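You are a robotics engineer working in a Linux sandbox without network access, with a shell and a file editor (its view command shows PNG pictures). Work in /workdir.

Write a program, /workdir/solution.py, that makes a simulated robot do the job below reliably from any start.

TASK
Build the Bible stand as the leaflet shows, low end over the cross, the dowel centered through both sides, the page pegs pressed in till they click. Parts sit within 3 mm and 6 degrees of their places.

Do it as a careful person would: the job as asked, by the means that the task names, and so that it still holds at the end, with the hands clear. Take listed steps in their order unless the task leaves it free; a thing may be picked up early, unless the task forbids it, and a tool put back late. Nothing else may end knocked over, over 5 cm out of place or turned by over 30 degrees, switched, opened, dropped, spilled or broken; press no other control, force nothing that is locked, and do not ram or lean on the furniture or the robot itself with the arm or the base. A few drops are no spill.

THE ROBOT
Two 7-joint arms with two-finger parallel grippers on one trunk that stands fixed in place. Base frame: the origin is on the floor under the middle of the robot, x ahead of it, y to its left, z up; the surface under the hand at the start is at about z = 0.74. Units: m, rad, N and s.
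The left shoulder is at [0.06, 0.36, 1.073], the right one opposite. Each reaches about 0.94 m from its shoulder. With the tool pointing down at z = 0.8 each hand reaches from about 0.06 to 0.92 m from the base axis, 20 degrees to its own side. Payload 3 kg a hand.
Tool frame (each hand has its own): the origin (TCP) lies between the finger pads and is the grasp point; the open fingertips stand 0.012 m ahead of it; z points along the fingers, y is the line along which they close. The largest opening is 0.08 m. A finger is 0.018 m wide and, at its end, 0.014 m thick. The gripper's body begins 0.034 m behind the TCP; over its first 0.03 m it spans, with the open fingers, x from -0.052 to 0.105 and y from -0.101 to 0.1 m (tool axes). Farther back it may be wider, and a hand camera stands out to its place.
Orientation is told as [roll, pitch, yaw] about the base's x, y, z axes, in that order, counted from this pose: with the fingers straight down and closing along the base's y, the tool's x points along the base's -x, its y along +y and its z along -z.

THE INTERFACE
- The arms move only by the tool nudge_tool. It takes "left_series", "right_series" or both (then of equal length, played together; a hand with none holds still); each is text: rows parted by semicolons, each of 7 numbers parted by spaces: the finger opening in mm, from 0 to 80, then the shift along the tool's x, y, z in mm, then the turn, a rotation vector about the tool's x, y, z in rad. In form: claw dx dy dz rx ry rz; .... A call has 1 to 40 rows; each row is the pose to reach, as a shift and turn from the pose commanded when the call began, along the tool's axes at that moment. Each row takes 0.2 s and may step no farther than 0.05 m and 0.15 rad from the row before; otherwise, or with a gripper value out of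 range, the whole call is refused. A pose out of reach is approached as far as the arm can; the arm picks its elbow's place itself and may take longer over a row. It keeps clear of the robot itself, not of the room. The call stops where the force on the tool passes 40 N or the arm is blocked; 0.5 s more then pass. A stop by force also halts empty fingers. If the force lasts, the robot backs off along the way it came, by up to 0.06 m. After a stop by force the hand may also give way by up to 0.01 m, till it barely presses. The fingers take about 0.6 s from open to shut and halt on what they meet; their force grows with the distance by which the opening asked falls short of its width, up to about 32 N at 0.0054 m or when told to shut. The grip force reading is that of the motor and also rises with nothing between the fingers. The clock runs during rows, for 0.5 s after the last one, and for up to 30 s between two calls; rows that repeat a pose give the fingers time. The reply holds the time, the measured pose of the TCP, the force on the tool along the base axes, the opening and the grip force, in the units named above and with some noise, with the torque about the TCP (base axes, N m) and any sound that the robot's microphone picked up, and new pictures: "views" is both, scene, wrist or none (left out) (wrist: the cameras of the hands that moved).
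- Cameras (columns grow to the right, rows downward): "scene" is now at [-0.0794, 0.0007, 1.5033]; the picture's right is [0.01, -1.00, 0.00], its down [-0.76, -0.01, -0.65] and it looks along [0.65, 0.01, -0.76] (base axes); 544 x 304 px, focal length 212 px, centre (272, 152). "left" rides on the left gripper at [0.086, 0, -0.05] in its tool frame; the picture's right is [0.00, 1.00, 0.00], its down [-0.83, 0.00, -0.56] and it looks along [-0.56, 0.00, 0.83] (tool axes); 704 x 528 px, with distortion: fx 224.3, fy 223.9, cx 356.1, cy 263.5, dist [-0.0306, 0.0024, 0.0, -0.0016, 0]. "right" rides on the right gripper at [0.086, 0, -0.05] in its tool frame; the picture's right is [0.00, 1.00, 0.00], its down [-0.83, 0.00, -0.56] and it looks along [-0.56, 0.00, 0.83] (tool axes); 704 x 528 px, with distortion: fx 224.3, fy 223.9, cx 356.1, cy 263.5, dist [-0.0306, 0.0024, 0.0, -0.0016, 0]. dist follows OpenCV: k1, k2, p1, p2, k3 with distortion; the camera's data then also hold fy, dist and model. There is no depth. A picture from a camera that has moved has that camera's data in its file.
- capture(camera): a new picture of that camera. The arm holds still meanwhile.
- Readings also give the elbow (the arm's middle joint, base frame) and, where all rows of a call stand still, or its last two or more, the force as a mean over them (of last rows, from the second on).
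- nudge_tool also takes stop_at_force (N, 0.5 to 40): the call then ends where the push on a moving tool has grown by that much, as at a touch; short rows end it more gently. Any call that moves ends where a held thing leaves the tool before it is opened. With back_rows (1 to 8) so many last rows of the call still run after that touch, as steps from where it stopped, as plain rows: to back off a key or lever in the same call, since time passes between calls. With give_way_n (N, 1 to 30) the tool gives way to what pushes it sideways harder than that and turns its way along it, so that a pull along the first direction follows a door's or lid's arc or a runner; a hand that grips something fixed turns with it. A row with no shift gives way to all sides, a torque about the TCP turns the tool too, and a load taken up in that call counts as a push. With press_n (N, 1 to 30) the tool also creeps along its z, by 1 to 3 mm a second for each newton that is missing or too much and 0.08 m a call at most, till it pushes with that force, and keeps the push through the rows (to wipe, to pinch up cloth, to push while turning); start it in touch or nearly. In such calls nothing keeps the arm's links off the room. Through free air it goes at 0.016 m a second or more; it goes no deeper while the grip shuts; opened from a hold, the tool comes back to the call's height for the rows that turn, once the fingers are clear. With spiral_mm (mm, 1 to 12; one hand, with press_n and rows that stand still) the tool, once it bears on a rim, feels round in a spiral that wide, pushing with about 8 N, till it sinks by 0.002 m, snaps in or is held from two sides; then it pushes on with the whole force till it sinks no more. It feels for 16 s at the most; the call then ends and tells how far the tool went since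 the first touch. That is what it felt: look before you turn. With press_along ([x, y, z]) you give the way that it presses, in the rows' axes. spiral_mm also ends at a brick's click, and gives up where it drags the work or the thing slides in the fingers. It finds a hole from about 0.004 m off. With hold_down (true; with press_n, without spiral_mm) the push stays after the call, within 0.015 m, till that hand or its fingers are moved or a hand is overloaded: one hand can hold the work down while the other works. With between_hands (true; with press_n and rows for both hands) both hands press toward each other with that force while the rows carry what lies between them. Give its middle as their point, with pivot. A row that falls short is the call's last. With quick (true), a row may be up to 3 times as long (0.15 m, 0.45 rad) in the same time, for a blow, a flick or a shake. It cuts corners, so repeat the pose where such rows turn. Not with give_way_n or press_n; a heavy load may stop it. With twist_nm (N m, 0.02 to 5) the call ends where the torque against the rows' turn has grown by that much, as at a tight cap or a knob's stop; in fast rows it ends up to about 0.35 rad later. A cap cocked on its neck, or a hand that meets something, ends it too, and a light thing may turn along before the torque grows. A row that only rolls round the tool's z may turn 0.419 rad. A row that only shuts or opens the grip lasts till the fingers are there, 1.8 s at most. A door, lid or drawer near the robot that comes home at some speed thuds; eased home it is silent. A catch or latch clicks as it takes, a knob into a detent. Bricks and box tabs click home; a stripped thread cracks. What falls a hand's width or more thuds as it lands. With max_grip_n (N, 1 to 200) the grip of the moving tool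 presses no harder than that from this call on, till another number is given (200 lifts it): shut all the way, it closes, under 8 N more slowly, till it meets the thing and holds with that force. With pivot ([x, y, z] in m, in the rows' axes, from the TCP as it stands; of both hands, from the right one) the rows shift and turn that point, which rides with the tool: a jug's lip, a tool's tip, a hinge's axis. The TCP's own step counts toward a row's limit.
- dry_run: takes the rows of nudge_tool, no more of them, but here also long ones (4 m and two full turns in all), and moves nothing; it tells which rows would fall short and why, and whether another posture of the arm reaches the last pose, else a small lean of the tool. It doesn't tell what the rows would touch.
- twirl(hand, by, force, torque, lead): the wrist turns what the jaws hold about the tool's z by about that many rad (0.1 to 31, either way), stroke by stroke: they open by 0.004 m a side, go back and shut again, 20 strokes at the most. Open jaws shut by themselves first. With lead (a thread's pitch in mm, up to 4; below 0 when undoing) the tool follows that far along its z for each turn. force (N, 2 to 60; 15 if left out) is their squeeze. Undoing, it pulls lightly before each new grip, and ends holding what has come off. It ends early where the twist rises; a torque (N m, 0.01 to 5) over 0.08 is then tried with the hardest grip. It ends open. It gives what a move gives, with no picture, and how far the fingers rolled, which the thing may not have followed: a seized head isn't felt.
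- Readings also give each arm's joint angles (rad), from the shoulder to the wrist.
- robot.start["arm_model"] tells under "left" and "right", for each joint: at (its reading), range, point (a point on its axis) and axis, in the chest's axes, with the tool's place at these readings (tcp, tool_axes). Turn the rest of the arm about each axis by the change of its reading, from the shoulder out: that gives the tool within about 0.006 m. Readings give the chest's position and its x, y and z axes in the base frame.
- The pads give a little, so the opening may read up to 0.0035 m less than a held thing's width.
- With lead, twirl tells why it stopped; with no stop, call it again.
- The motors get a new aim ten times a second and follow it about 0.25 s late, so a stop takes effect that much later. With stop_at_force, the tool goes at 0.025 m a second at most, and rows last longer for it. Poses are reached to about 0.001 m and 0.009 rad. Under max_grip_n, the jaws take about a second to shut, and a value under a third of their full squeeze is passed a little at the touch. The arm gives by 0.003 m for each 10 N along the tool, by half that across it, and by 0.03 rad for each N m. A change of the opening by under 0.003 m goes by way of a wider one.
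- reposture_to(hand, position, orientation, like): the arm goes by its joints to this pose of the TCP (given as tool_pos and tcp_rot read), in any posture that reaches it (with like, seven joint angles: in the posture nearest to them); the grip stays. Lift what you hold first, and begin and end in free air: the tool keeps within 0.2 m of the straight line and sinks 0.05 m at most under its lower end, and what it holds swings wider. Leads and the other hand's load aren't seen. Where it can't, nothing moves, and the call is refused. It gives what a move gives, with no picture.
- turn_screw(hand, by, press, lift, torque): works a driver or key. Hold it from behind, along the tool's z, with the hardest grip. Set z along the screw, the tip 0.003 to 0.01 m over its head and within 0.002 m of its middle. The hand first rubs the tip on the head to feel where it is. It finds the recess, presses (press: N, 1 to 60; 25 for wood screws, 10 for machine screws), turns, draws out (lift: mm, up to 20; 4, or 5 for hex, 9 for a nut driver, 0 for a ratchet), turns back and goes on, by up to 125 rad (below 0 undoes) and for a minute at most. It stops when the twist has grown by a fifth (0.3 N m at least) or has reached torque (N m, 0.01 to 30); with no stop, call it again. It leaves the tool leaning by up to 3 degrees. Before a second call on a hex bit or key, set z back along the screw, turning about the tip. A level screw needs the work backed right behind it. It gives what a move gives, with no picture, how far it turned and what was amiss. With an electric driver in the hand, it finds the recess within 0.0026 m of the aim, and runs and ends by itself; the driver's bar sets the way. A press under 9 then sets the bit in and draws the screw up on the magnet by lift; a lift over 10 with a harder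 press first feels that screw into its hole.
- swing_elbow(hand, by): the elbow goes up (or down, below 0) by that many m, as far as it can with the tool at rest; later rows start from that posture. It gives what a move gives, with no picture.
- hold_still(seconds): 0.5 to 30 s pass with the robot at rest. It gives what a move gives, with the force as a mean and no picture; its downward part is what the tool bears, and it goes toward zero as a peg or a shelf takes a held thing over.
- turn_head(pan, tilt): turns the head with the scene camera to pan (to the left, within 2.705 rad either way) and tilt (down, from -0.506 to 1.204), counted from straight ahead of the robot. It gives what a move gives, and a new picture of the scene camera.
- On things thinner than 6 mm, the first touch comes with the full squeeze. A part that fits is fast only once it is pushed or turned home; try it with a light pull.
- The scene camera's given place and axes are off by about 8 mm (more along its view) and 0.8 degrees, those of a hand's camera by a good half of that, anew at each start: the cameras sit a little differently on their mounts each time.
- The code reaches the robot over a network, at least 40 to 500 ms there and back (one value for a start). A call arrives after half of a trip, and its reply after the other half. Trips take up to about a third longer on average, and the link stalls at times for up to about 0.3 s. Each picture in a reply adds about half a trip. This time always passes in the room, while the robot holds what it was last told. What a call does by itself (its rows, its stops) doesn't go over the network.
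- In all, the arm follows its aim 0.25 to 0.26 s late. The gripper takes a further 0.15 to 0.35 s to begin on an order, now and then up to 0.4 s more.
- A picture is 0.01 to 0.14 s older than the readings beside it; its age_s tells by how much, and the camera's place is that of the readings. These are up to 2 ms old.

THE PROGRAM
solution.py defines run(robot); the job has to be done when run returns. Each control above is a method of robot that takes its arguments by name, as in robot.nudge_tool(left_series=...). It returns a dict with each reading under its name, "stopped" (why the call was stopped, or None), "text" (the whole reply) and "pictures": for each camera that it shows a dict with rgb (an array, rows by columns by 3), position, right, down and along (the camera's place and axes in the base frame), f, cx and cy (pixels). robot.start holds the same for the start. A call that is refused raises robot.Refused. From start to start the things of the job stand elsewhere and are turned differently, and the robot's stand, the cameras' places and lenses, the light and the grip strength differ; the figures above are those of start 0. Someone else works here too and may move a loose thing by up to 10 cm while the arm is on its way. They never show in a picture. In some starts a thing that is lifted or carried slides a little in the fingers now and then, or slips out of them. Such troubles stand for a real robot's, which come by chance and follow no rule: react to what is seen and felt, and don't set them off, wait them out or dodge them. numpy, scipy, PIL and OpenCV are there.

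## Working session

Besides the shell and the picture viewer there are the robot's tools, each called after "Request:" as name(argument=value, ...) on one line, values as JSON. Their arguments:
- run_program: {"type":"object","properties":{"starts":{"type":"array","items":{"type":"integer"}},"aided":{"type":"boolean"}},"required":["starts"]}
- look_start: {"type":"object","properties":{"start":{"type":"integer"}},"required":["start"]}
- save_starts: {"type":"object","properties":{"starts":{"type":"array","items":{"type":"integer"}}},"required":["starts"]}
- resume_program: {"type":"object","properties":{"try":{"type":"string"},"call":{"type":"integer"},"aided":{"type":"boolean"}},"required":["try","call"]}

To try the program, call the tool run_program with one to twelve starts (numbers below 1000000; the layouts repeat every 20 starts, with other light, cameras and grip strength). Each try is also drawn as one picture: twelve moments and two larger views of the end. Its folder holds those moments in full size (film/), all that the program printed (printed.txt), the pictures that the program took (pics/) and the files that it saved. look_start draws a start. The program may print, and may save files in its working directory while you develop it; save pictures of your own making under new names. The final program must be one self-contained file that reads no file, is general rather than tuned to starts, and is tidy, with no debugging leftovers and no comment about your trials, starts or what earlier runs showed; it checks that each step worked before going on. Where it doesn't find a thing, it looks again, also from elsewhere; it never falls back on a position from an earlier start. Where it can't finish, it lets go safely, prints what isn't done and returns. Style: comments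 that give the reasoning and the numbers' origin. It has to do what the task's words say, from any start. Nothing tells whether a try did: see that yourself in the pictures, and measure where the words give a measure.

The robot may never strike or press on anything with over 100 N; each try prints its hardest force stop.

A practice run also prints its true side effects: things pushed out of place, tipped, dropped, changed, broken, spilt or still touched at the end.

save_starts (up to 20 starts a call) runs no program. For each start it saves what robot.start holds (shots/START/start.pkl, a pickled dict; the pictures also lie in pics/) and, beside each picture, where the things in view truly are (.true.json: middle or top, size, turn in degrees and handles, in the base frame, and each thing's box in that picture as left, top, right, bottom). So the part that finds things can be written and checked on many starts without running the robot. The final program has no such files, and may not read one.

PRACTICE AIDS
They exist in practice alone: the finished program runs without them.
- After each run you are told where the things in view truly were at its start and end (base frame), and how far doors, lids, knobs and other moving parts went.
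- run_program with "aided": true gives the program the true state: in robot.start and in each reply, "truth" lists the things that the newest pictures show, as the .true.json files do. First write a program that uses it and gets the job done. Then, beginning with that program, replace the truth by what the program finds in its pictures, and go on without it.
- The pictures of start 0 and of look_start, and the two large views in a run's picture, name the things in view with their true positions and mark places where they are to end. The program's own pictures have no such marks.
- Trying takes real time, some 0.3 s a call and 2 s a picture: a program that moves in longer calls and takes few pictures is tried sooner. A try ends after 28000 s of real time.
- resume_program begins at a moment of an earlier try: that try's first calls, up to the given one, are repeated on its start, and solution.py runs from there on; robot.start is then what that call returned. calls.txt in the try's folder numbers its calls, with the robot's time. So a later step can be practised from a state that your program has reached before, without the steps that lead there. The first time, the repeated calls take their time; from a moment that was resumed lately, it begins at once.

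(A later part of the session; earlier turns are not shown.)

```bash
cd /workdir && cat src/e_world.py; cat dev/hook.py dev/x1.py dev/build.sh
```

```text
# --------------------------------------------------------------------------
# What is known of the table.
# --------------------------------------------------------------------------

PLINTH_TOP = TABLE + 21.2 * MM
FOUND = 0.45            # edge support: a part in its true place gives 0.6 to 0.9, a wrong place under 0.4


class Part:
    def __init__(self, shape, place, seat=None):
        self.shape, self.pose, self.seat = shape, place, seat

    def blocks(self):
        return placed(self.shape.blocks, self.pose)


def spread(x=0.0, y=0.0, z=0.0, rx=0.0, ry=0.0, rz=0.0):
    """Standard deviations, given in mm and degrees."""
    return np.maximum(np.r_[x * MM, y * MM, z * MM, rx * DEG, ry * DEG, rz * DEG], 1e-6)


def level(T):
    """The pose with its tilt taken out."""
    return shift(*T[:3, 3]) @ turn(Z, heading(T[:3, 0]))


class World:
    def __init__(self):
        self.parts, self.plinth = [], None
        self.clutter = np.zeros((0, 3))

    def mounted(self, shape=None):
        return [part for part in self.parts if part.seat and shape in (None, part.shape)]

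    def loose(self, shape):
        return [part for part in self.parts if part.shape is shape and not part.seat]

    def stand(self):
        return [self.plinth] + self.mounted()

    def blocks(self, without, table=2.0):
        """Edges within 2 mm of the table are lost in its shadows, so it counts as that much higher."""
        top = block(-2000, 2000, -2000, 2000, 0, TABLE / MM + table)
        return np.concatenate([part.blocks() for part in self.parts if part is not without] + [[top]])

    def fit(self, group, views, frame, deviations, search=True):
        """Fits parts as one rigid body; the deviations are along the axes of `frame`. Nothing is moved yet."""
        sights = []
        for part in group:
            others, inside = self.blocks(part), inv(frame) @ part.pose
            sights += [Sight(view, part.shape, lambda x, inside=inside: frame @ twist(x) @ inside, others) for view in views]
        fit = Fit(sights, deviations, search)
        fit.motion = frame @ twist(fit.x) @ inv(frame)
        return fit

    def locate(self, group, views, frame, *ranges):
        """Moves the parts to the best fit. A wider range counts only if it fits clearly better."""
        best = None
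        for deviations in ranges:
            fit = self.fit(group, views, frame, deviations)
            if best is None or fit.support > best.support + 0.03:
                best = fit
        if best.support < FOUND:
            raise Trouble(f"the {group[0].shape.name} is not where it was")
        for part in group:
            part.pose = best.motion @ part.pose
        return best

    def camera_error(self, views, parts, far):
        """The change of camera, common to the views, that fits them to the parts; about `far` mm at most."""
        sights = [Sight(view, part.shape, lambda x, T=part.pose: T, self.blocks(part), lambda x, T=view.eye: T @ twist(x))
                  for view in views for part in parts]
        return twist(Fit(sights, far * spread(1, 1, 1, 0.15, 0.15, 0.15), search=False).x)

    def see_resting(self, part, views):
        """A thing at rest keeps its height and tilt, and one picture would tell those badly."""
        frame = shift(*part.pose[:3, 3])
        self.locate([part], views, frame, spread(1.5, 1.5, 0.2, 0.1, 0.1, 0.7), spread(6, 6, 0.2, 0.1, 0.1, 3))

    def see_stand(self, views):
        """Finds the stand, then sets each camera right by it, so that what is measured next is measured against it."""
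        self.locate(self.stand(), views, self.plinth.pose, spread(1, 1, rz=0.4), spread(5, 5, rz=2))
        for view in views:
            view.eye = view.eye @ self.camera_error([view], self.stand(), 0.3)
        # Each side has 0.5 mm of play in its slot.
        for side in self.mounted(SIDE):
            side.pose = self.fit([side], views, side.pose, spread(0.3, 0.2), search=False).motion @ side.pose

    def room(self, tool, opening, without=None):
        """How near a hand in this pose comes to anything; below zero if it hits."""
        others = [part for part in self.parts if part is not without]
        points = np.concatenate([apply(part.pose, part.shape.points) for part in others] + [self.clutter])
        points = apply(inv(tool), points[np.linalg.norm(points - tool[:3, 3], axis=1) < 0.25])
        corners = apply(tool, hand_corners(opening))
        return min(clearance(points, hand_blocks(opening)), clearance(corners, self.blocks(without, table=0)))

# ======================= dev instrumentation =======================
import pickle, time, traceback, sys, glob
np.set_printoptions(suppress=True,linewidth=220,precision=2)
class Dev: cost={}; w0=time.time(); n=0; truth={}; t=0; calls=0; save=True; verbose=True; tag=''; last_truth=[]
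def _note_truth(r):
    tr=r.get('truth')
    if isinstance(tr,dict): tr=tr.get('things',[]) if 'things' in tr else [t for v in tr.values() for t in (v['things'] if isinstance(v,dict) else v)]
    Dev.last_truth=tr or Dev.last_truth
    for t in tr or []:
        if 'centre' in t and 'yaw' in t: Dev.truth[(t['name'],tuple(t['centre']))]=t
class Spy:
    def __init__(s,r): s.r=r; s.start=r.start; s.Refused=r.Refused; _note_truth(r.start)
    def __getattr__(s,name):
        def f(**kw):
            w0=time.time(); t0=Dev.t; r=getattr(s.r,name)(**kw); c=Dev.cost.setdefault(name,[0,0,0]); c[0]+=1; c[1]+=time.time()-w0; c[2]+=r.get('t',t0)-t0; Dev.calls+=1; Dev.t=r.get('t',Dev.t); _note_truth(r)
            extra=[l for l in (r.get('text') or '').split('\n') if l and not l.startswith(('t:','left_','right_','chest','head','left joints','right joints'))]
            extra=[l.replace('the force on the tool changed by as much as was asked; the commanded pose now lies on the row\'s line, as far along as the tool got','touch') for l in extra]
            if name!='capture' and name!='dry_run' and extra: print('      #%d t=%.1f'%(Dev.calls,Dev.t),' | '.join(extra)[:330])
            return r
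        return f
def _fmt(T): return '%s %s'%(T[:3,3]*1e3,np.degrees(Rotation.from_matrix(T[:3,:3]).as_euler('xyz')))
def wrapm(cls,name,after=None,before=None):
    old=getattr(cls,name)
    def new(self,*a,**k):
        b=before(self,*a,**k) if before else None
        r=old(self,*a,**k)
        if after: after(self,r,b,*a,**k)
        return r
    setattr(cls,name,new)
def _settled(self,r,b,goal,tip=(0,0,0),*a,**k):
    print('    settle #%d calls=%d miss'%(Dev.calls,Dev.calls-b),(apply(self.tool,tip)-apply(goal,tip))*1e3,untwist(inv(goal)@self.tool)[3:]*1e3)
wrapm(Arm,'settle',_settled,lambda *a,**k:Dev.calls)
wrapm(Arm,'slide',lambda self,r,b,v,*a,**k:print('    slide #%d asked'%Dev.calls,np.array(v)*1e3,'went',(self.tool[:3,3]-b)*1e3,'stop',r,'F',self.force,'w %.1f'%self.width),lambda self,*a,**k:self.tool[:3,3].copy())
wrapm(Arm,'fingers',lambda self,r,b,o,*a,**k:print('    fingers #%d'%Dev.calls,o,'w %.1f'%self.width,'F',self.force))
def _parts(job): return [(p.shape.name,p.pose,p.seat and p.seat.name,[a.name for a in (job.left,job.right) if a.part is p]) for p in job.world.parts]
def _captured(self,v,b,other):
    Dev.n+=1; v.n=Dev.n; v.hand=self.name
    if Dev.save:
        d=dict(png=cv2.imencode('.png',v.rgb)[1],nominal=v.nominal,eye=v.eye,blockers=v.blockers,focal=v.focal,centre=v.centre,dist=v.dist,hand=self.name,
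               tools={a.name:a.tool for a in (self,other)},widths={a.name:a.width for a in (self,other)},call=Dev.calls,truth=Dev.last_truth,parts=_parts(Dev.job))
        pickle.dump(d,open('v_%03d.pkl'%Dev.n,'wb'))
wrapm(Arm,'capture',_captured)
def _fitted(self,fit,b,*a,**k): Dev.sups.append('%.2f'%fit.support)
Dev.sups=[]
wrapm(World,'fit',_fitted)
_loc=World.locate
def _locate(self,group,views,*a,**k):
    Dev.sups=[]; ids=[v.n for v in views]; head='  locate #%d %s+%d v%s'%(Dev.calls,group[0].shape.name,len(group)-1,ids if len(ids)<5 else 'many')
    try: fit=_loc(self,group,views,*a,**k)
    except Trouble: print(head,'FAILED',Dev.sups); raise
    print(head,'sup','/'.join(Dev.sups),'n %d x'%fit.count,fit.x[:3]*1e3,np.degrees(fit.x[3:6]),'at',_fmt(group[0].pose)); return fit
World.locate=_locate
def _note(self,what,arm,seat):
    part=getattr(arm,'part',arm)
    print('  NOTE #%d'%Dev.calls,what,'in seat frame',_fmt(inv(self.place_of(seat))@part.pose),'F',getattr(arm,'force',''))
Job.note=_note
wrapm(Job,'choose',lambda self,r,b,options,without,back,*a,**k:print('  choose %.1fs'%(time.time()-b),r[0].name,r[1][:3,3]*1e3,'ypr',np.degrees(hand_angles(r[1])),'open',r[2],'room %.1f'%(1e3*self.world.room(r[1],r[2],without))),lambda *a,**k:time.time())
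_cal=calibrate
def calibrate(views):
    t=time.time(); T=_cal(views); print('calibrate',untwist(T)*1e3,'%.1fs'%(time.time()-t)); return T
def truth_pose(t):
    c=np.array(t['centre']); a=np.radians(t.get('yaw',0)); n=t['name']; half=lambda a:(a+np.pi/2)%np.pi-np.pi/2
    if n=='stand plinth': return PLINTH,shift(c[0],c[1],PLINTH_TOP)@turn(Z,half(a+np.pi/2))
    if n=='sloped stand side': return SIDE,shift(c[0],c[1],.7581)@turn(Z,half(a+np.pi/2))
    if n=='notched rail': return RAIL,shift(c[0],c[1],t['foot_top_z'][1]-.0002)@turn(Z,half(a))
    if n=='book ledge': return LEDGE,shift(c[0],c[1],t['foot_top_z'][1]-.0002)@turn(Z,half(a))
    if n=='long dowel': return DOWEL,shift(c[0],c[1],.7565)@turn(Z,half(a+np.pi/2))@turn(X,-np.pi/2)
    if n=='page peg': return PEG,shift(c[0],c[1],.750)
def truth_find_all(self,views):
    self.parts=[Part(*truth_pose(t)) for t in Dev.truth.values() if truth_pose(t)]
    self.plinth=[p for p in self.parts if p.shape is PLINTH][0]
    for p in self.parts: self.locate([p],views,shift(*p.pose[:3,3]),spread(1.5,1.5,rz=.7))
def save_state(job,tag):
    pickle.dump(dict(parts=_parts(job),clutter=job.world.clutter,calls=Dev.calls,n=Dev.n,arms={a.name:dict(opening=a.opening,mount=a.mount,offsets=a.offsets,grip=a.grip) for a in (job.left,job.right)}),open('state_%04d.pkl'%Dev.calls,'wb'))
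    print('== %s  (call %d, t=%.0f) wall %.0f cpu %.0f'%(tag,Dev.calls,Dev.t,time.time()-Dev.w0,time.process_time()),{k:'%d %.0fs real %.0fs robot'%tuple(v) for k,v in Dev.cost.items()})
def load_state(job,f):
    d=pickle.load(open(f,'rb')); SH={s.name:s for s in (PLINTH,SIDE,RAIL,LEDGE,DOWEL,PEG)}; ST={s.name:s for s in SEATS}
    job.world.parts=[Part(SH[n],T,ST.get(s)) for n,T,s,h in d['parts']]; job.world.clutter=d['clutter']; Dev.calls=d['calls']; Dev.n=d['n']
    job.world.plinth=[p for p in job.world.parts if p.shape is PLINTH][0]
    for a in (job.left,job.right):
        a.__dict__.update(d['arms'][a.name])
        for p,q in zip(job.world.parts,d['parts']):
            if a.name in q[3]: a.part=p
World.find_all=truth_find_all
RESUME=None
def run(robot):
    job=Dev.job=Job(Spy(robot))
    try:
        if RESUME: load_state(job,glob.glob('/workdir/runs/%03d_start%d/state_%04d.pkl'%RESUME)[0])
        else: job.begin()
        for seat in SEATS:
            if any(p.seat is seat for p in job.world.parts): continue
            for k in range(2):
                save_state(job,seat.name)
                if not job.world.loose(seat.shape): break
                try: job.mount(seat); break
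                except Trouble as e:
                    print('TROUBLE',e)
                    if any(a.part for a in (job.left,job.right)): raise
                    for arm in (job.left,job.right):
                        arm.opening=max(arm.opening,20); arm.move(raised(arm.tool,HIGH))
                    Dev.truth={}
                    for arm in (job.left,job.right): job.park(arm)
                    for arm in (job.left,job.right):
                        for x,y,z,yaw,e in (SURVEY[0],SURVEY[2],SURVEY[4]):
                            arm.move(eye_pose(np.array([x,y*arm.sign,z]),yaw*arm.sign*DEG,e*DEG)); job.look(arm)
                        job.park(arm)
                    keep=[p for p in job.world.parts if p.seat or p.shape is PLINTH]; new=[]
                    for t in Dev.truth.values():
                        if truth_pose(t):
                            sh,T=truth_pose(t); c=np.array(t['centre'])
                            if min(np.linalg.norm(apply(p.pose,(p.shape.points.min(0)+p.shape.points.max(0))/2)-c) for p in job.world.parts)>.003: print('CHANGED',t)
                            if sh is PLINTH: continue
                            if t['foot_top_z'][0]<.7465+.006*(sh is DOWEL) and (t['tilt']<4 or sh is DOWEL): new.append(Part(sh,T))
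                    job.world.parts=keep+new
            if seat.shape is SIDE and not any(p.seat is seat for p in job.world.parts): break
        job.park(job.left); job.park(job.right); save_state(job,'end')
    except Exception: traceback.print_exc(file=sys.stdout,limit=-3)
#!/bin/bash
cd /workdir; cat src/[a-z]_*.py "$@" > solution.py; python3 -m py_compile solution.py && wc -l solution.py
```

```bash
cd /workdir && cat src/f_task.py; cat dev/dv.py dev/sv.py
```

```text
# --------------------------------------------------------------------------
# The job.
# --------------------------------------------------------------------------

HIGH = TABLE + 0.24     # a carried side clears the other one, and the stand, when the tool is this high

# Where the left camera looks over the table from (x, y, z, yaw, elevation); mirrored for the right.
SURVEY = [(0.38, 0.26, 1.10, 0, 75), (0.48, 0.42, 1.02, -75, 55), (0.57, 0.24, 1.06, -90, 85),
          (0.31, 0.22, 1.00, -25, 52), (0.40, 0.04, 1.01, 0, 68), (0.54, -0.02, 1.03, 55, 62),
          (0.34, 0.12, 1.04, 35, 80)]


class Seat:
    """Where a part belongs, in mm from the middle of the plinth's top."""

    def __init__(self, name, shape, position, axes=np.eye(4)):
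        self.name, self.shape, self.pose = name, shape, shift(*np.array(position) * MM) @ axes


def bar_top(shape, x):
    return slope_top(x) - NOTCH_DEPTH - LAP + shape.height


ACROSS = turn(Z, -90 * DEG)
# In the leaflet's order. The rails go in from the lowest up, so that the hand never reaches down beside one.
SEATS = ([Seat("right side", SIDE, (0, -SLOT_Y, 0)), Seat("left side", SIDE, (0, SLOT_Y, 0)),
          Seat("dowel", DOWEL, HOLE, turn(X, -90 * DEG))] +
         [Seat(f"{name} rail", RAIL, (x, 0, bar_top(RAIL, x)), ACROSS) for name, x in zip(("low", "middle", "top"), NOTCHES[1:])] +
         [Seat("ledge", LEDGE, (NOTCHES[0], 0, bar_top(LEDGE, NOTCHES[0])), ACROSS)] +
         [Seat(f"{name} peg", PEG, (NOTCHES[0], y, bar_top(LEDGE, NOTCHES[0]))) for name, y in (("right", -PEG_Y), ("left", PEG_Y))])


class Job:
    def __init__(self, robot):
        self.left, self.right = Arm(robot, "left"), Arm(robot, "right")
        self.world = World()

    def other(self, arm):
        return self.right if arm is self.left else self.left

    def park(self, arm):
        goal = hand_pose((0.40, 0.42 * arm.sign, TABLE + 0.36))
        if apart(arm.tool, goal)[0] > 10 * MM:
            arm.travel(goal, HIGH)

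    # ---- Looking

    def look(self, arm):
        return arm.capture(self.other(arm))

    def survey(self, arm):
        views = []
        for x, y, z, yaw, elevation in SURVEY:
            arm.move(eye_pose(np.array([x, y * arm.sign, z]), yaw * arm.sign * DEG, elevation * DEG))
            views.append(self.look(arm))
        self.park(arm)
        return views

    def begin(self):
        self.park(self.left)
        self.park(self.right)
        views = {arm: self.survey(arm) for arm in (self.left, self.right)}
        for arm in views:
            arm.remount(calibrate(views[arm]), views[arm])
        both = views[self.left] + views[self.right]
        self.world.find_all(both)
        # The parts' known sizes and heights then take the cameras' errors from 1 mm down to 0.3 mm.
        for _ in range(2):
            for arm in views:
                arm.remount(arm.mount @ self.world.camera_error(views[arm], self.world.parts, 1.0), views[arm])
            for part in self.world.parts:
                part.pose = self.world.fit([part], both, shift(*part.pose[:3, 3]), spread(1, 1, rz=0.5), False).motion @ part.pose

    def watch(self, arm, spots, own=True):
        """Pictures of the stand by the working hand, and by the other from these spots (camera, target; plinth mm)."""
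        watcher, views = self.other(arm), []
        if not watcher.part:
            watcher.opening = 80
        goals = []
        for spot in spots:
            eye, target = apply(self.world.plinth.pose, np.array(spot) * MM)
            goals.append(eye_pose(eye, heading(target - eye), np.arcsin(unit(eye - target)[2])))
        for goal in sorted(goals, key=lambda T: apart(T, watcher.tool)[0]):
            if apart(watcher.tool, goal)[0] > 20 * MM:
                watcher.travel(goal, HIGH)
            views.append(self.look(watcher))
        if own:
            views.append(self.look(arm))
        self.world.see_stand(views)
        if arm.part:
            # Between the pads a part can slide and turn in their plane only.
            self.world.locate([arm.part], views, arm.tool, spread(1, 0.3, 1, 0.3, 0.8, 0.3), spread(5, 0.3, 5, 0.3, 5, 0.3))
            arm.grip = inv(arm.tool) @ arm.part.pose
        return views

    def place_of(self, seat):
        """A seat's pose in the room. Once both sides stand, the rest goes by them."""
        frame, sides = self.world.plinth.pose, self.world.mounted(SIDE)
        if len(sides) == 2 and seat.shape is not SIDE:
            right, left = (side.pose[:3, 3] for side in sorted(sides, key=lambda side: side.seat.pose[1, 3]))
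            frame = shift(*(left + right) / 2) @ turn(Z, heading(left - right) - 90 * DEG)
        return frame @ seat.pose

    # ---- Taking

    def choose(self, options, without, back):
        """Of (cost, arm, tool pose, opening), the cheapest that has 4 mm of room there and on its way in."""
        best, least = None, np.inf
        for option in sorted(options, key=lambda option: option[0]):
            cost, arm, tool, opening = option
            if cost >= least:
                break
            if not -175 * DEG < arm.sign * hand_angles(tool)[0] < 95 * DEG:     # the last joint's range
                continue
            way = [tool, tool @ shift(z=-back), shift(z=0.04) @ tool @ shift(z=-back)]
            room = min(self.world.room(T, opening, without) for T in way)
            cost += 3 * max(0, 4 - room / MM)
            if room > -1 * MM and cost < least:
                best, least = option, cost
        if best is None:
            raise Trouble("there is no room for the hand")
        return best[1:]

    def take(self, part, options, back):
        arm, tool, opening = self.choose(options, part, back)
        grasp = inv(part.pose) @ tool
        self.park(self.other(arm))
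        arm.opening = opening
        arm.travel(shift(z=0.06) @ tool @ shift(z=-back), HIGH)
        views = [self.look(arm)]
        self.world.see_resting(part, views)
        arm.move(part.pose @ grasp @ shift(z=-back))
        self.world.see_resting(part, views + [self.look(arm)])
        self.grab(arm, part, part.pose @ grasp, back)
        arm.move(shift(z=0.04) @ arm.tool, pace=8 * MM)
        arm.move(raised(arm.tool, HIGH))
        return arm

    def grab(self, arm, part, tool, back):
        if back:
            arm.settle(tool @ shift(z=-back), way=tool[:3, 2], tolerance=0.6 * MM)
            if arm.slide(tool[:3, 3] - arm.tool[:3, 3], 4 * MM, 3):
                raise Trouble(f"the fingers touched something on their way to the {part.shape.name}")
        arm.settle(tool, way=tool[:3, 2], tolerance=0.5 * MM)
        arm.fingers(0)
        if arm.width < 3:
            raise Trouble(f"the fingers missed the {part.shape.name}")
        arm.hold(part)

    def release(self, arm, opening, back):
        arm.part = None
        arm.fingers(opening)
        arm.move(arm.tool @ shift(z=-back), pace=8 * MM)

    # ---- Setting in

    def set_in(self, arm, seat, heights, tip, spots, force):
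        """Lowers the held part into its seat, lining it up anew at each of the heights (mm over the seat)."""
        part = arm.part

        def tool(height):
            return shift(z=height * MM) @ self.place_of(seat) @ inv(arm.grip)

        def height():
            return (part.pose[2, 3] - self.place_of(seat)[2, 3]) / MM

        arm.travel(tool(heights[0] + 25), HIGH)
        self.watch(arm, spots)
        for _ in range(5):
            start = min(height() + 2.5, heights[0])
            stops = [start] + [h for h in heights if h < start - 4] + [-4]
            for above, below in zip(stops, stops[1:]):
                arm.settle(tool(above), apply(arm.grip, np.array(tip) * MM))
                if arm.slide(Z * (below - height()) * MM, 1.5 * MM, force):
                    break
            self.watch(arm, spots)
            self.note("look", arm, seat)
            if height() < 1.5:
                return
        raise Trouble(f"the {seat.name} does not go in")

    def check(self, arm, part, seat, spots):
        """After letting go: the part must be seen in its seat."""
        views = self.watch(arm, spots, own=False)
        part.pose = self.place_of(seat)
        self.world.locate([part], views, part.pose, spread(0.5, 0.5, 1, 0.4, 0.4, 0.4))
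        self.note("free", part, seat)
        part.pose, part.seat = self.place_of(seat), seat

    def mount_side(self, seat):
        side = max(self.world.loose(SIDE), key=lambda part: part.pose[1, 3])
        # On the sloped edge and square to it, over the side's centre of weight.
        grasp = level(side.pose) @ hand_pose((8 * MM, 0, 66 * MM), pitch=-31 * DEG)
        arm = self.take(side, [(0, self.right, grasp, 18), (1, self.right, grasp, 15)], 0.04)
        spots = [((-160, 320, 170), (0, 0, 50))]
        self.set_in(arm, seat, [TAB + 2], (0, 0, -TAB), spots, 5)
        self.release(arm, 24, 0.04)
        self.check(arm, side, seat, spots)

    def mount_bar(self, seat):
        bar = min(self.world.loose(seat.shape), key=lambda part: part.pose[1, 3])
        # 8 mm off the middle the hand's rear box and its camera both pass the sides.
        options = [(abs(roll) / 3 + (4 - depth) / 2 + (10 - gap) / 4, self.left,
                    level(bar.pose) @ turn(Z, flip) @ hand_pose((-8 * MM, 0, -depth * MM), roll=roll * DEG),
                    bar.shape.thickness + gap)
                   for flip in (0, np.pi) for depth in (4, 1, -2) for roll in (0, -5, 5, -10, 10) for gap in (10, 6)]
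        arm = self.take(bar, options, 0.03)
        if arm.grip[0, 0] > 0:
            arm.grip = arm.grip @ turn(Z, np.pi)
        spots = [((-200, -250, 190), (0, 0, 70))]
        # The bar's legs reach the side's upper tooth first, then its notches' roofs do.
        tooth = NOTCH_DEPTH + 0.6 * (bar.shape.thickness / 2 + 1)
        self.set_in(arm, seat, [tooth + LAP + 2, tooth + 2], (0, 0, LAP - bar.shape.height), spots, 5)
        self.release(arm, bar.shape.thickness + 10, 0.03)
        self.check(arm, bar, seat, spots)

    def mount_dowel(self, seat):
        dowel, = self.world.loose(DOWEL)
        arm = self.right
        front = ((-250, 20, 180), (36, -30, 33))
        above = ((-90, 150, 290), (36, 20, 33))

        def end_grasp(T, reach, tilt, roll):
            """At the end that lies toward -z of T; leaning outward by `tilt`, and about the dowel toward the robot by `roll`."""
            axis = T[:3, 2]
            along = hand_pose(apply(T, -reach * MM * Z), heading(axis), -np.arcsin(axis[2]))
            return along @ turn(X, roll * DEG) @ turn(Y, -tilt * DEG) @ shift(z=-GROOVE)

        def line(y):
            """The dowel on the holes' line with its middle at y."""
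            return self.place_of(seat) @ shift(z=y * MM)

        def reached():
            return apply(inv(line(0)), dowel.pose[:3, 3])[2] / MM

        def tool(y):
            return line(y) @ inv(arm.grip)

        def roll_to(roll):
            """A dowel may turn about itself, so its own x axis is chosen to give the hand this roll."""
            axis = arm.grip[:3, 2]
            hand = end_grasp(line(0), 0, 0, roll)
            hand = hand @ swing(axis, -X)
            arm.grip = pose(arm.grip[:3, 3], (inv(hand) @ line(0))[:3, :3])

        def thread(y, end, spots, own):
            """Into the side at y, till the dowel's middle is at `end`."""
            start = y - 4.5 - 90
            for _ in range(5):
                self.watch(arm, spots, own)
                self.note("look", arm, seat)
                if reached() > end - 2.5:
                    return
                if reached() < start + 3:
                    arm.settle(tool(start - 2), apply(arm.grip, 60 * MM * Z), line(0)[:3, 2], 0.5 * MM)
                    if arm.slide(line(0)[:3, 2] * (start + 7 - reached()) * MM, 1.5 * MM, 4):
                        continue
                if reached() < end - 2:
                    arm.slide(tool(end)[:3, 3] - arm.tool[:3, 3], 4 * MM, 4)
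            raise Trouble("the dowel does not go into its hole")

        options = [(abs(roll) / 6 + abs(tilt) / 3 + 3 * (flip > 0), arm, end_grasp(dowel.pose @ turn(X, flip), 78, tilt, roll), 22)
                   for flip in (0, np.pi) for tilt in (0, -10, 10, -20, 20) for roll in (0, -8, 8, -15, 15, -22, 22)]
        self.take(dowel, options, 0.03)
        if arm.grip[0, 2] > 0:
            arm.grip = arm.grip @ turn(X, np.pi)
        roll_to(12)
        arm.travel(tool(-SLOT_Y - 105), HIGH)
        thread(-SLOT_Y, -SLOT_Y, [front], True)
        arm.part = None
        arm.fingers(22)
        dowel.pose = line(reached())
        grasp = end_grasp(dowel.pose, 82, 27, 12)
        arm.move(grasp)
        self.grab(arm, dowel, grasp, 0)
        roll_to(12)
        arm.slide(tool(-36)[:3, 3] - arm.tool[:3, 3], 4 * MM, 4)
        thread(SLOT_Y, -22.5, [front, above], False)
        arm.part = None
        arm.fingers(22)

        def pusher(y):
            return end_grasp(line(y), 90, 29, 12) @ shift(9 * MM, 0, GROOVE - 11.5 * MM)

        arm.move(pusher(reached() - 8))
        arm.fingers(0)
        for _ in range(4):
            arm.settle(pusher(reached() - 4), way=line(0)[:3, 2], tolerance=0.7 * MM)
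            arm.slide(pusher(-0.5)[:3, 3] - arm.tool[:3, 3], 3 * MM, 3)
            dowel.pose = line(0)
            views = self.watch(arm, [front], own=False)
            self.world.locate([dowel], views, dowel.pose, spread(0.4, 0.4, 3, 0.3, 0.3))
            self.note("push", dowel, seat)
            if reached() > -1.2:
                break
        arm.move(pusher(-15))
        dowel.seat = seat

    def mount_peg(self, seat):
        peg = min(self.world.loose(PEG), key=lambda part: part.pose[1, 3])
        options = [(abs(yaw) / 40 + abs(tilt) / 4 + (height - 16) / 2 + 3 * (arm.sign * peg.pose[1, 3] < 0), arm,
                    hand_pose(apply(peg.pose, height * MM * Z), yaw * DEG, tilt * DEG) @ shift(z=-GROOVE), 28)
                   for arm in (self.left, self.right) for yaw in range(-165, 180, 15) for tilt in (0, -15, 15, -30, 30) for height in (16, 20)]
        arm = self.take(peg, options, 0.035)
        place = self.place_of(seat)
        tools = [place @ turn(Z, yaw * DEG) @ inv(arm.grip) for yaw in range(0, 360, 10)]
        tool = self.choose([(abs(hand_angles(T)[0]) / DEG / 20, arm, T, 22) for T in tools], peg, 0.02)[1]
        arm.grip = inv(tool) @ place
        y = seat.pose[1, 3] / MM
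        spots = [((-170, y - 270 * arm.sign, 170), (NOTCHES[0], y, 75))]
        self.press_peg(arm, seat, spots)
        self.release(arm, 24, 0.04)
        self.check(arm, peg, seat, spots)

    def press_peg(self, arm, seat, spots):
        def tool(height):
            return shift(z=height * MM) @ self.place_of(seat) @ inv(arm.grip)

        arm.travel(tool(35), HIGH)
        self.watch(arm, spots)
        arm.settle(tool(12), apply(arm.grip, -PIN * MM * Z))
        for force in (3, 8, 14, 22):
            arm.slide(Z * (tool(-3 - 0.3 * force)[2, 3] - arm.tool[2, 3]), 1 * MM, force)
            self.note("pressed", arm, seat)
        self.watch(arm, spots)
        self.note("pressed", arm, seat)

    def mount(self, seat):
        {SIDE: self.mount_side, DOWEL: self.mount_dowel, RAIL: self.mount_bar, LEDGE: self.mount_bar, PEG: self.mount_peg}[seat.shape](seat)
import sys,glob,pickle,json
sys.path.insert(0,'/workdir/dev')
from vis0 import save,mont,rectify
for f in sorted(glob.glob('/workdir/src/[a-y]_*.py')): exec(compile(open(f).read(),f,'exec'))
np.set_printoptions(suppress=True,linewidth=200,precision=2)
M0={'left':twist(np.array([3.4,-4.3,-5.9,-0.6,-1.3,7.3])*1e-3),'right':twist(np.array([0.6,-1.1,-6.7,-9.2,0.6,0.0])*1e-3)}
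def toolT(st,h): return pose(st[h+'_tool_pos'],Rotation.from_euler('xyz',st[h+'_tcp_rot']).as_matrix())@DOWN
def givenT(d):
    u,_,vt=np.linalg.svd(np.array([d['right'],d['down'],d['along']]).T); return pose(d['position'],u@vt)
def oldsnaps(run,mode='given'):
    out=[]
    for f in sorted(glob.glob(run+'/snap_*.pkl')):
        r=pickle.load(open(f,'rb')); (h,d),=r['pictures'].items(); st=r['state']
        bl=np.concatenate([placed(np.delete(hand_blocks(st[k+'_gripper_width']*1000),[3,4] if k==h else [],0),toolT(st,k)) for k in ('left','right')])
        v=View(d,givenT(d),np.eye(4),bl); v.st=st; v.hand=h; v.off=v.nominal[:3,3]-(toolT(st,h)@LENS)[:3,3]; v.tag=f[-20:]
        out.append(v)
    for v in out:
        v.nominal=shift(*-np.mean([u.off for u in out if u.hand==v.hand],0))@v.nominal; v.eye=v.nominal@M0[v.hand]
    return out
def draw(fit,sc=3,pad=25,only=None):
    ims={}; k=0; box={}
    for s in fit.sights:
        n=len(s.uv); v=s.view
        if id(v) not in ims: ims[id(v)]=cv2.resize((255*(np.clip(v.image,0,255)/255)**.75).astype(np.uint8),None,fx=sc,fy=sc,interpolation=cv2.INTER_CUBIC); box[id(v)]=[]
        im=ims[id(v)]; box[id(v)]+=list(s.uv)
        for uv,w in zip(s.uv,fit.weight[k:k+n] if hasattr(fit,'weight') else np.zeros(n)):
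            cv2.circle(im,tuple(np.rint(((uv+.5)*sc-.5)*16).astype(int)),20,(0,255,0) if w>.4 else (255,0,255),-1,cv2.LINE_AA,4)
        k+=n
    out=[]
    for i,im in ims.items():
        if not box[i]: continue
        b=np.array(box[i]); lo=np.maximum(b.min(0)-pad,0).astype(int)*sc; hi=(b.max(0)+pad).astype(int)*sc
        out.append(im[lo[1]:hi[1],lo[0]:hi[0]][::-1,::-1])
    return out
def label_offsets(f,shape=None,bysign=False,minw=3):
    rows={}; k=0
    for s in f.sights:
        n=len(s.uv)
        if shape is None or s.shape is shape:
            M=inv(s.eye(f.x))@s.place(f.x); uv=s.view.pixels(apply(M,s.point))
            J=np.array([((s.view.pixels(apply(M,s.point+1e-4*e))-uv)*s.normal).sum(1)*10 for e in np.eye(3)]).T
            q=f.quality[k:k+n]*np.exp(-.5*(f.place[k:k+n]/1.5)**2); i=q.argmax(1); r=np.arange(n)
            for l,j,m,w,p in zip(s.label,J,f.place[k:k+n][r,i],q[r,i],s.point):
                rows.setdefault(str(l)+(('+' if p[1]>0 else '-') if bysign else ''),[]).append((j,m,w,p))
        k+=n
    for l,v in rows.items():
        J=np.array([a[0] for a in v]); m=np.array([a[1] for a in v]); w0=w=np.array([a[2] for a in v])
        if w.sum()<minw: continue
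        for _ in range(5):
            H=(J.T*w)@J+np.eye(3)*1.0; d=np.linalg.solve(H,J.T@(w*m)); w=w0*np.exp(-.5*((m-J@d)/.7)**2)
        print('  %-12s n=%4d w=%.2f at'%(l,len(v),w0.mean()),np.mean([a[3] for a in v],0)*1e3,'off',d,'sd',np.sqrt(np.diag(np.linalg.inv(H))))
def loadv(f,mount=None):
    d=pickle.load(open(f,'rb')); rgb=cv2.imdecode(d['png'],1)
    v=View(dict(rgb=rgb,f=d['focal'][0],fy=d['focal'][1],cx=d['centre'][0]+.5,cy=d['centre'][1]+.5,dist=d['dist']),d['nominal'],inv(d['nominal'])@d['eye'] if mount is None else mount[d['hand']],d['blockers'])
    v.d=d; v.hand=d['hand']; v.n=int(f[-7:-4]); return v
def rundir(r): return r if '/' in str(r) else glob.glob('/workdir/runs/%03d_*'%int(r))[0]
def views(run,ids=None,mount=None):
    run=rundir(run)
    return [loadv(f,mount) for f in (sorted(glob.glob(run+'/v_*.pkl')) if ids is None else [run+'/v_%03d.pkl'%i for i in ids])]
SH={s.name:s for s in (PLINTH,SIDE,RAIL,LEDGE,DOWEL,PEG)}
def vparts(v):
    out=[]
    for n,T,m,h in v.d['parts']:
        p=Part(SH[n],T,{s.name:s for s in SEATS}.get(m)); p.held=h; out.append(p)
    return out
def bright(rgb,g=.7): return (255*(rgb/255.)**g).astype(np.uint8)
def overlay(v,parts=None,sc=2):
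    im=cv2.resize(bright(v.rgb),None,fx=sc,fy=sc,interpolation=cv2.INTER_CUBIC); parts=vparts(v) if parts is None else parts
    for p in parts:
        s=Sight(v,p.shape,lambda x:p.pose,np.concatenate([np.zeros((0,6,4))]+[q.blocks() for q in parts if q is not p])); s.measure(np.zeros(1),2)
        for uv in s.uv: cv2.circle(im,tuple(np.rint(((uv+.5)*sc-.5)*16).astype(int)),12,(0,255,255),-1,cv2.LINE_AA,4)
    return im[::-1,::-1]
def rect(v,T,xr,yr,s=12,grid=5,g=.5):
    xs=np.arange(xr[0]*s,xr[1]*s)/s; ys=np.arange(yr[1]*s,yr[0]*s,-1)/s
    P=apply(T,np.stack(np.broadcast_arrays(xs[None,:],ys[:,None],0),-1)*MM)
    im=bright(cv2.remap(v.rgb,v.project(P).astype(np.float32),None,cv2.INTER_CUBIC),g); ov=im.copy()
    for x in range(int(np.ceil(xr[0]/grid))*grid,int(xr[1]),grid):
        X_=int((x-xr[0])*s); cv2.line(ov,(X_,0),(X_,im.shape[0]),(0,255,255),1); [cv2.putText(k,str(x),(X_+2,12),0,0.4,(255,0,0),1) for k in (im,ov)]
    for y in range(int(np.ceil(yr[0]/grid))*grid,int(yr[1]),grid):
        Y_=int((yr[1]-y)*s); cv2.line(ov,(0,Y_),(im.shape[1],Y_),(0,255,255),1); [cv2.putText(k,str(y),(2,Y_-2),0,0.4,(255,0,0),1) for k in (im,ov)]
    return cv2.addWeighted(im,.75,ov,.25,0)
def crop(v,x0,y0,x1,y1,sc,ov=False):
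    im=overlay(v,sc=sc) if ov else cv2.resize(bright(v.rgb,.6)[::-1,::-1],None,fx=sc,fy=sc,interpolation=cv2.INTER_CUBIC)
    return im[int(y0*sc):int(y1*sc),int(x0*sc):int(x1*sc)]

def vworld(v):
    w=World(); w.parts=vparts(v); w.plinth=([p for p in w.parts if p.shape is PLINTH]+[None])[0]; return w
# sv.py run id,id,... [cols] [scale] [o]
from dv import *
a=sys.argv; V=views(a[1],[int(i) for i in a[2].split(',')]); cols=int(a[3]) if len(a)>3 else 3; sc=float(a[4]) if len(a)>4 else 1
mont([overlay(v,sc=sc) for v in V],cols,'/workdir/dev/a.png') if len(a)>5 else mont([bright(v.rgb)[::-1,::-1] for v in V],cols,'/workdir/dev/a.png',sc)
```

```bash
cd /workdir/dev && python3 sv.py /workdir/runs/012_start8 1,2,3,4,5,6,7,8,9,10,11,12 4 0.7 && ls /workdir/runs && cat vis0.py | head -30
```

```text
002_start1
003_start0
004_start0
005_start0
006_start0
007_start0
008_start0
009_start0
010_start0
011_start0
011_start2
011_start8
012_start1
012_start10
012_start11
012_start12
012_start2
012_start3
012_start4
012_start5
012_start6
012_start7
012_start8
012_start9
import numpy as np, cv2, json, glob
from scipy.spatial.transform import Rotation as Rot
from scipy.optimize import least_squares
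class Cam:
    def __init__(s,d,rgb,corr=None):
        s.rgb=rgb; s.d=d
        R=np.array([d['right'],d['down'],d['along']],float).T
        u,_,vt=np.linalg.svd(R); s.R0=u@vt; s.p0=np.array(d['position'],float)
        s.fx=d['f']; s.fy=d.get('fy',d['f']); s.cx=d['cx']; s.cy=d['cy']; s.dist=np.array(d.get('dist',[0]*5),float)
        s.set(np.zeros(6) if corr is None else corr)
    def set(s,c):
        s.p=s.p0+s.R0@c[:3]; s.R=s.R0@Rot.from_rotvec(c[3:6]).as_matrix()
    def proj(s,P):
        q=(np.asarray(P,float)-s.p)@s.R; z=np.maximum(q[...,2],1e-3); x=q[...,0]/z; y=q[...,1]/z
        k1,k2,p1,p2,k3=s.dist; r2=x*x+y*y; g=1+r2*(k1+r2*(k2+r2*k3))
        return np.stack([s.fx*(x*g+2*p1*x*y+p2*(r2+2*x*x))+s.cx,s.fy*(y*g+p1*(r2+2*y*y)+2*p2*x*y)+s.cy],-1)
    def ray(s,uv):
        uv=np.asarray(uv,float); xd=(uv[...,0]-s.cx)/s.fx; yd=(uv[...,1]-s.cy)/s.fy; x,y=xd.copy(),yd.copy()
        k1,k2,p1,p2,k3=s.dist
        for _ in range(12):
            r2=x*x+y*y; g=1+r2*(k1+r2*(k2+r2*k3))
            x,y=(xd-2*p1*x*y-p2*(r2+2*x*x))/g,(yd-p1*(r2+2*y*y)-2*p2*x*y)/g
        d=np.stack([x,y,np.ones_like(x)],-1)@s.R.T
        return d/np.linalg.norm(d,axis=-1,keepdims=True)
def load(f,corr=None):
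    f=f.replace('.png','').replace('.json','')
    return Cam(json.load(open(f+'.json')),cv2.imread(f+'.png')[...,::-1].copy(),corr)
def rectify(c,o,ex,ey,xr,yr,s=6,grid=10):
    xs=np.arange(xr[0]*s,xr[1]*s)/s; ys=np.arange(yr[1]*s,yr[0]*s,-1)/s
    P=np.array(o)+xs[None,:,None]*1e-3*np.array(ex)+ys[:,None,None]*1e-3*np.array(ey)
```

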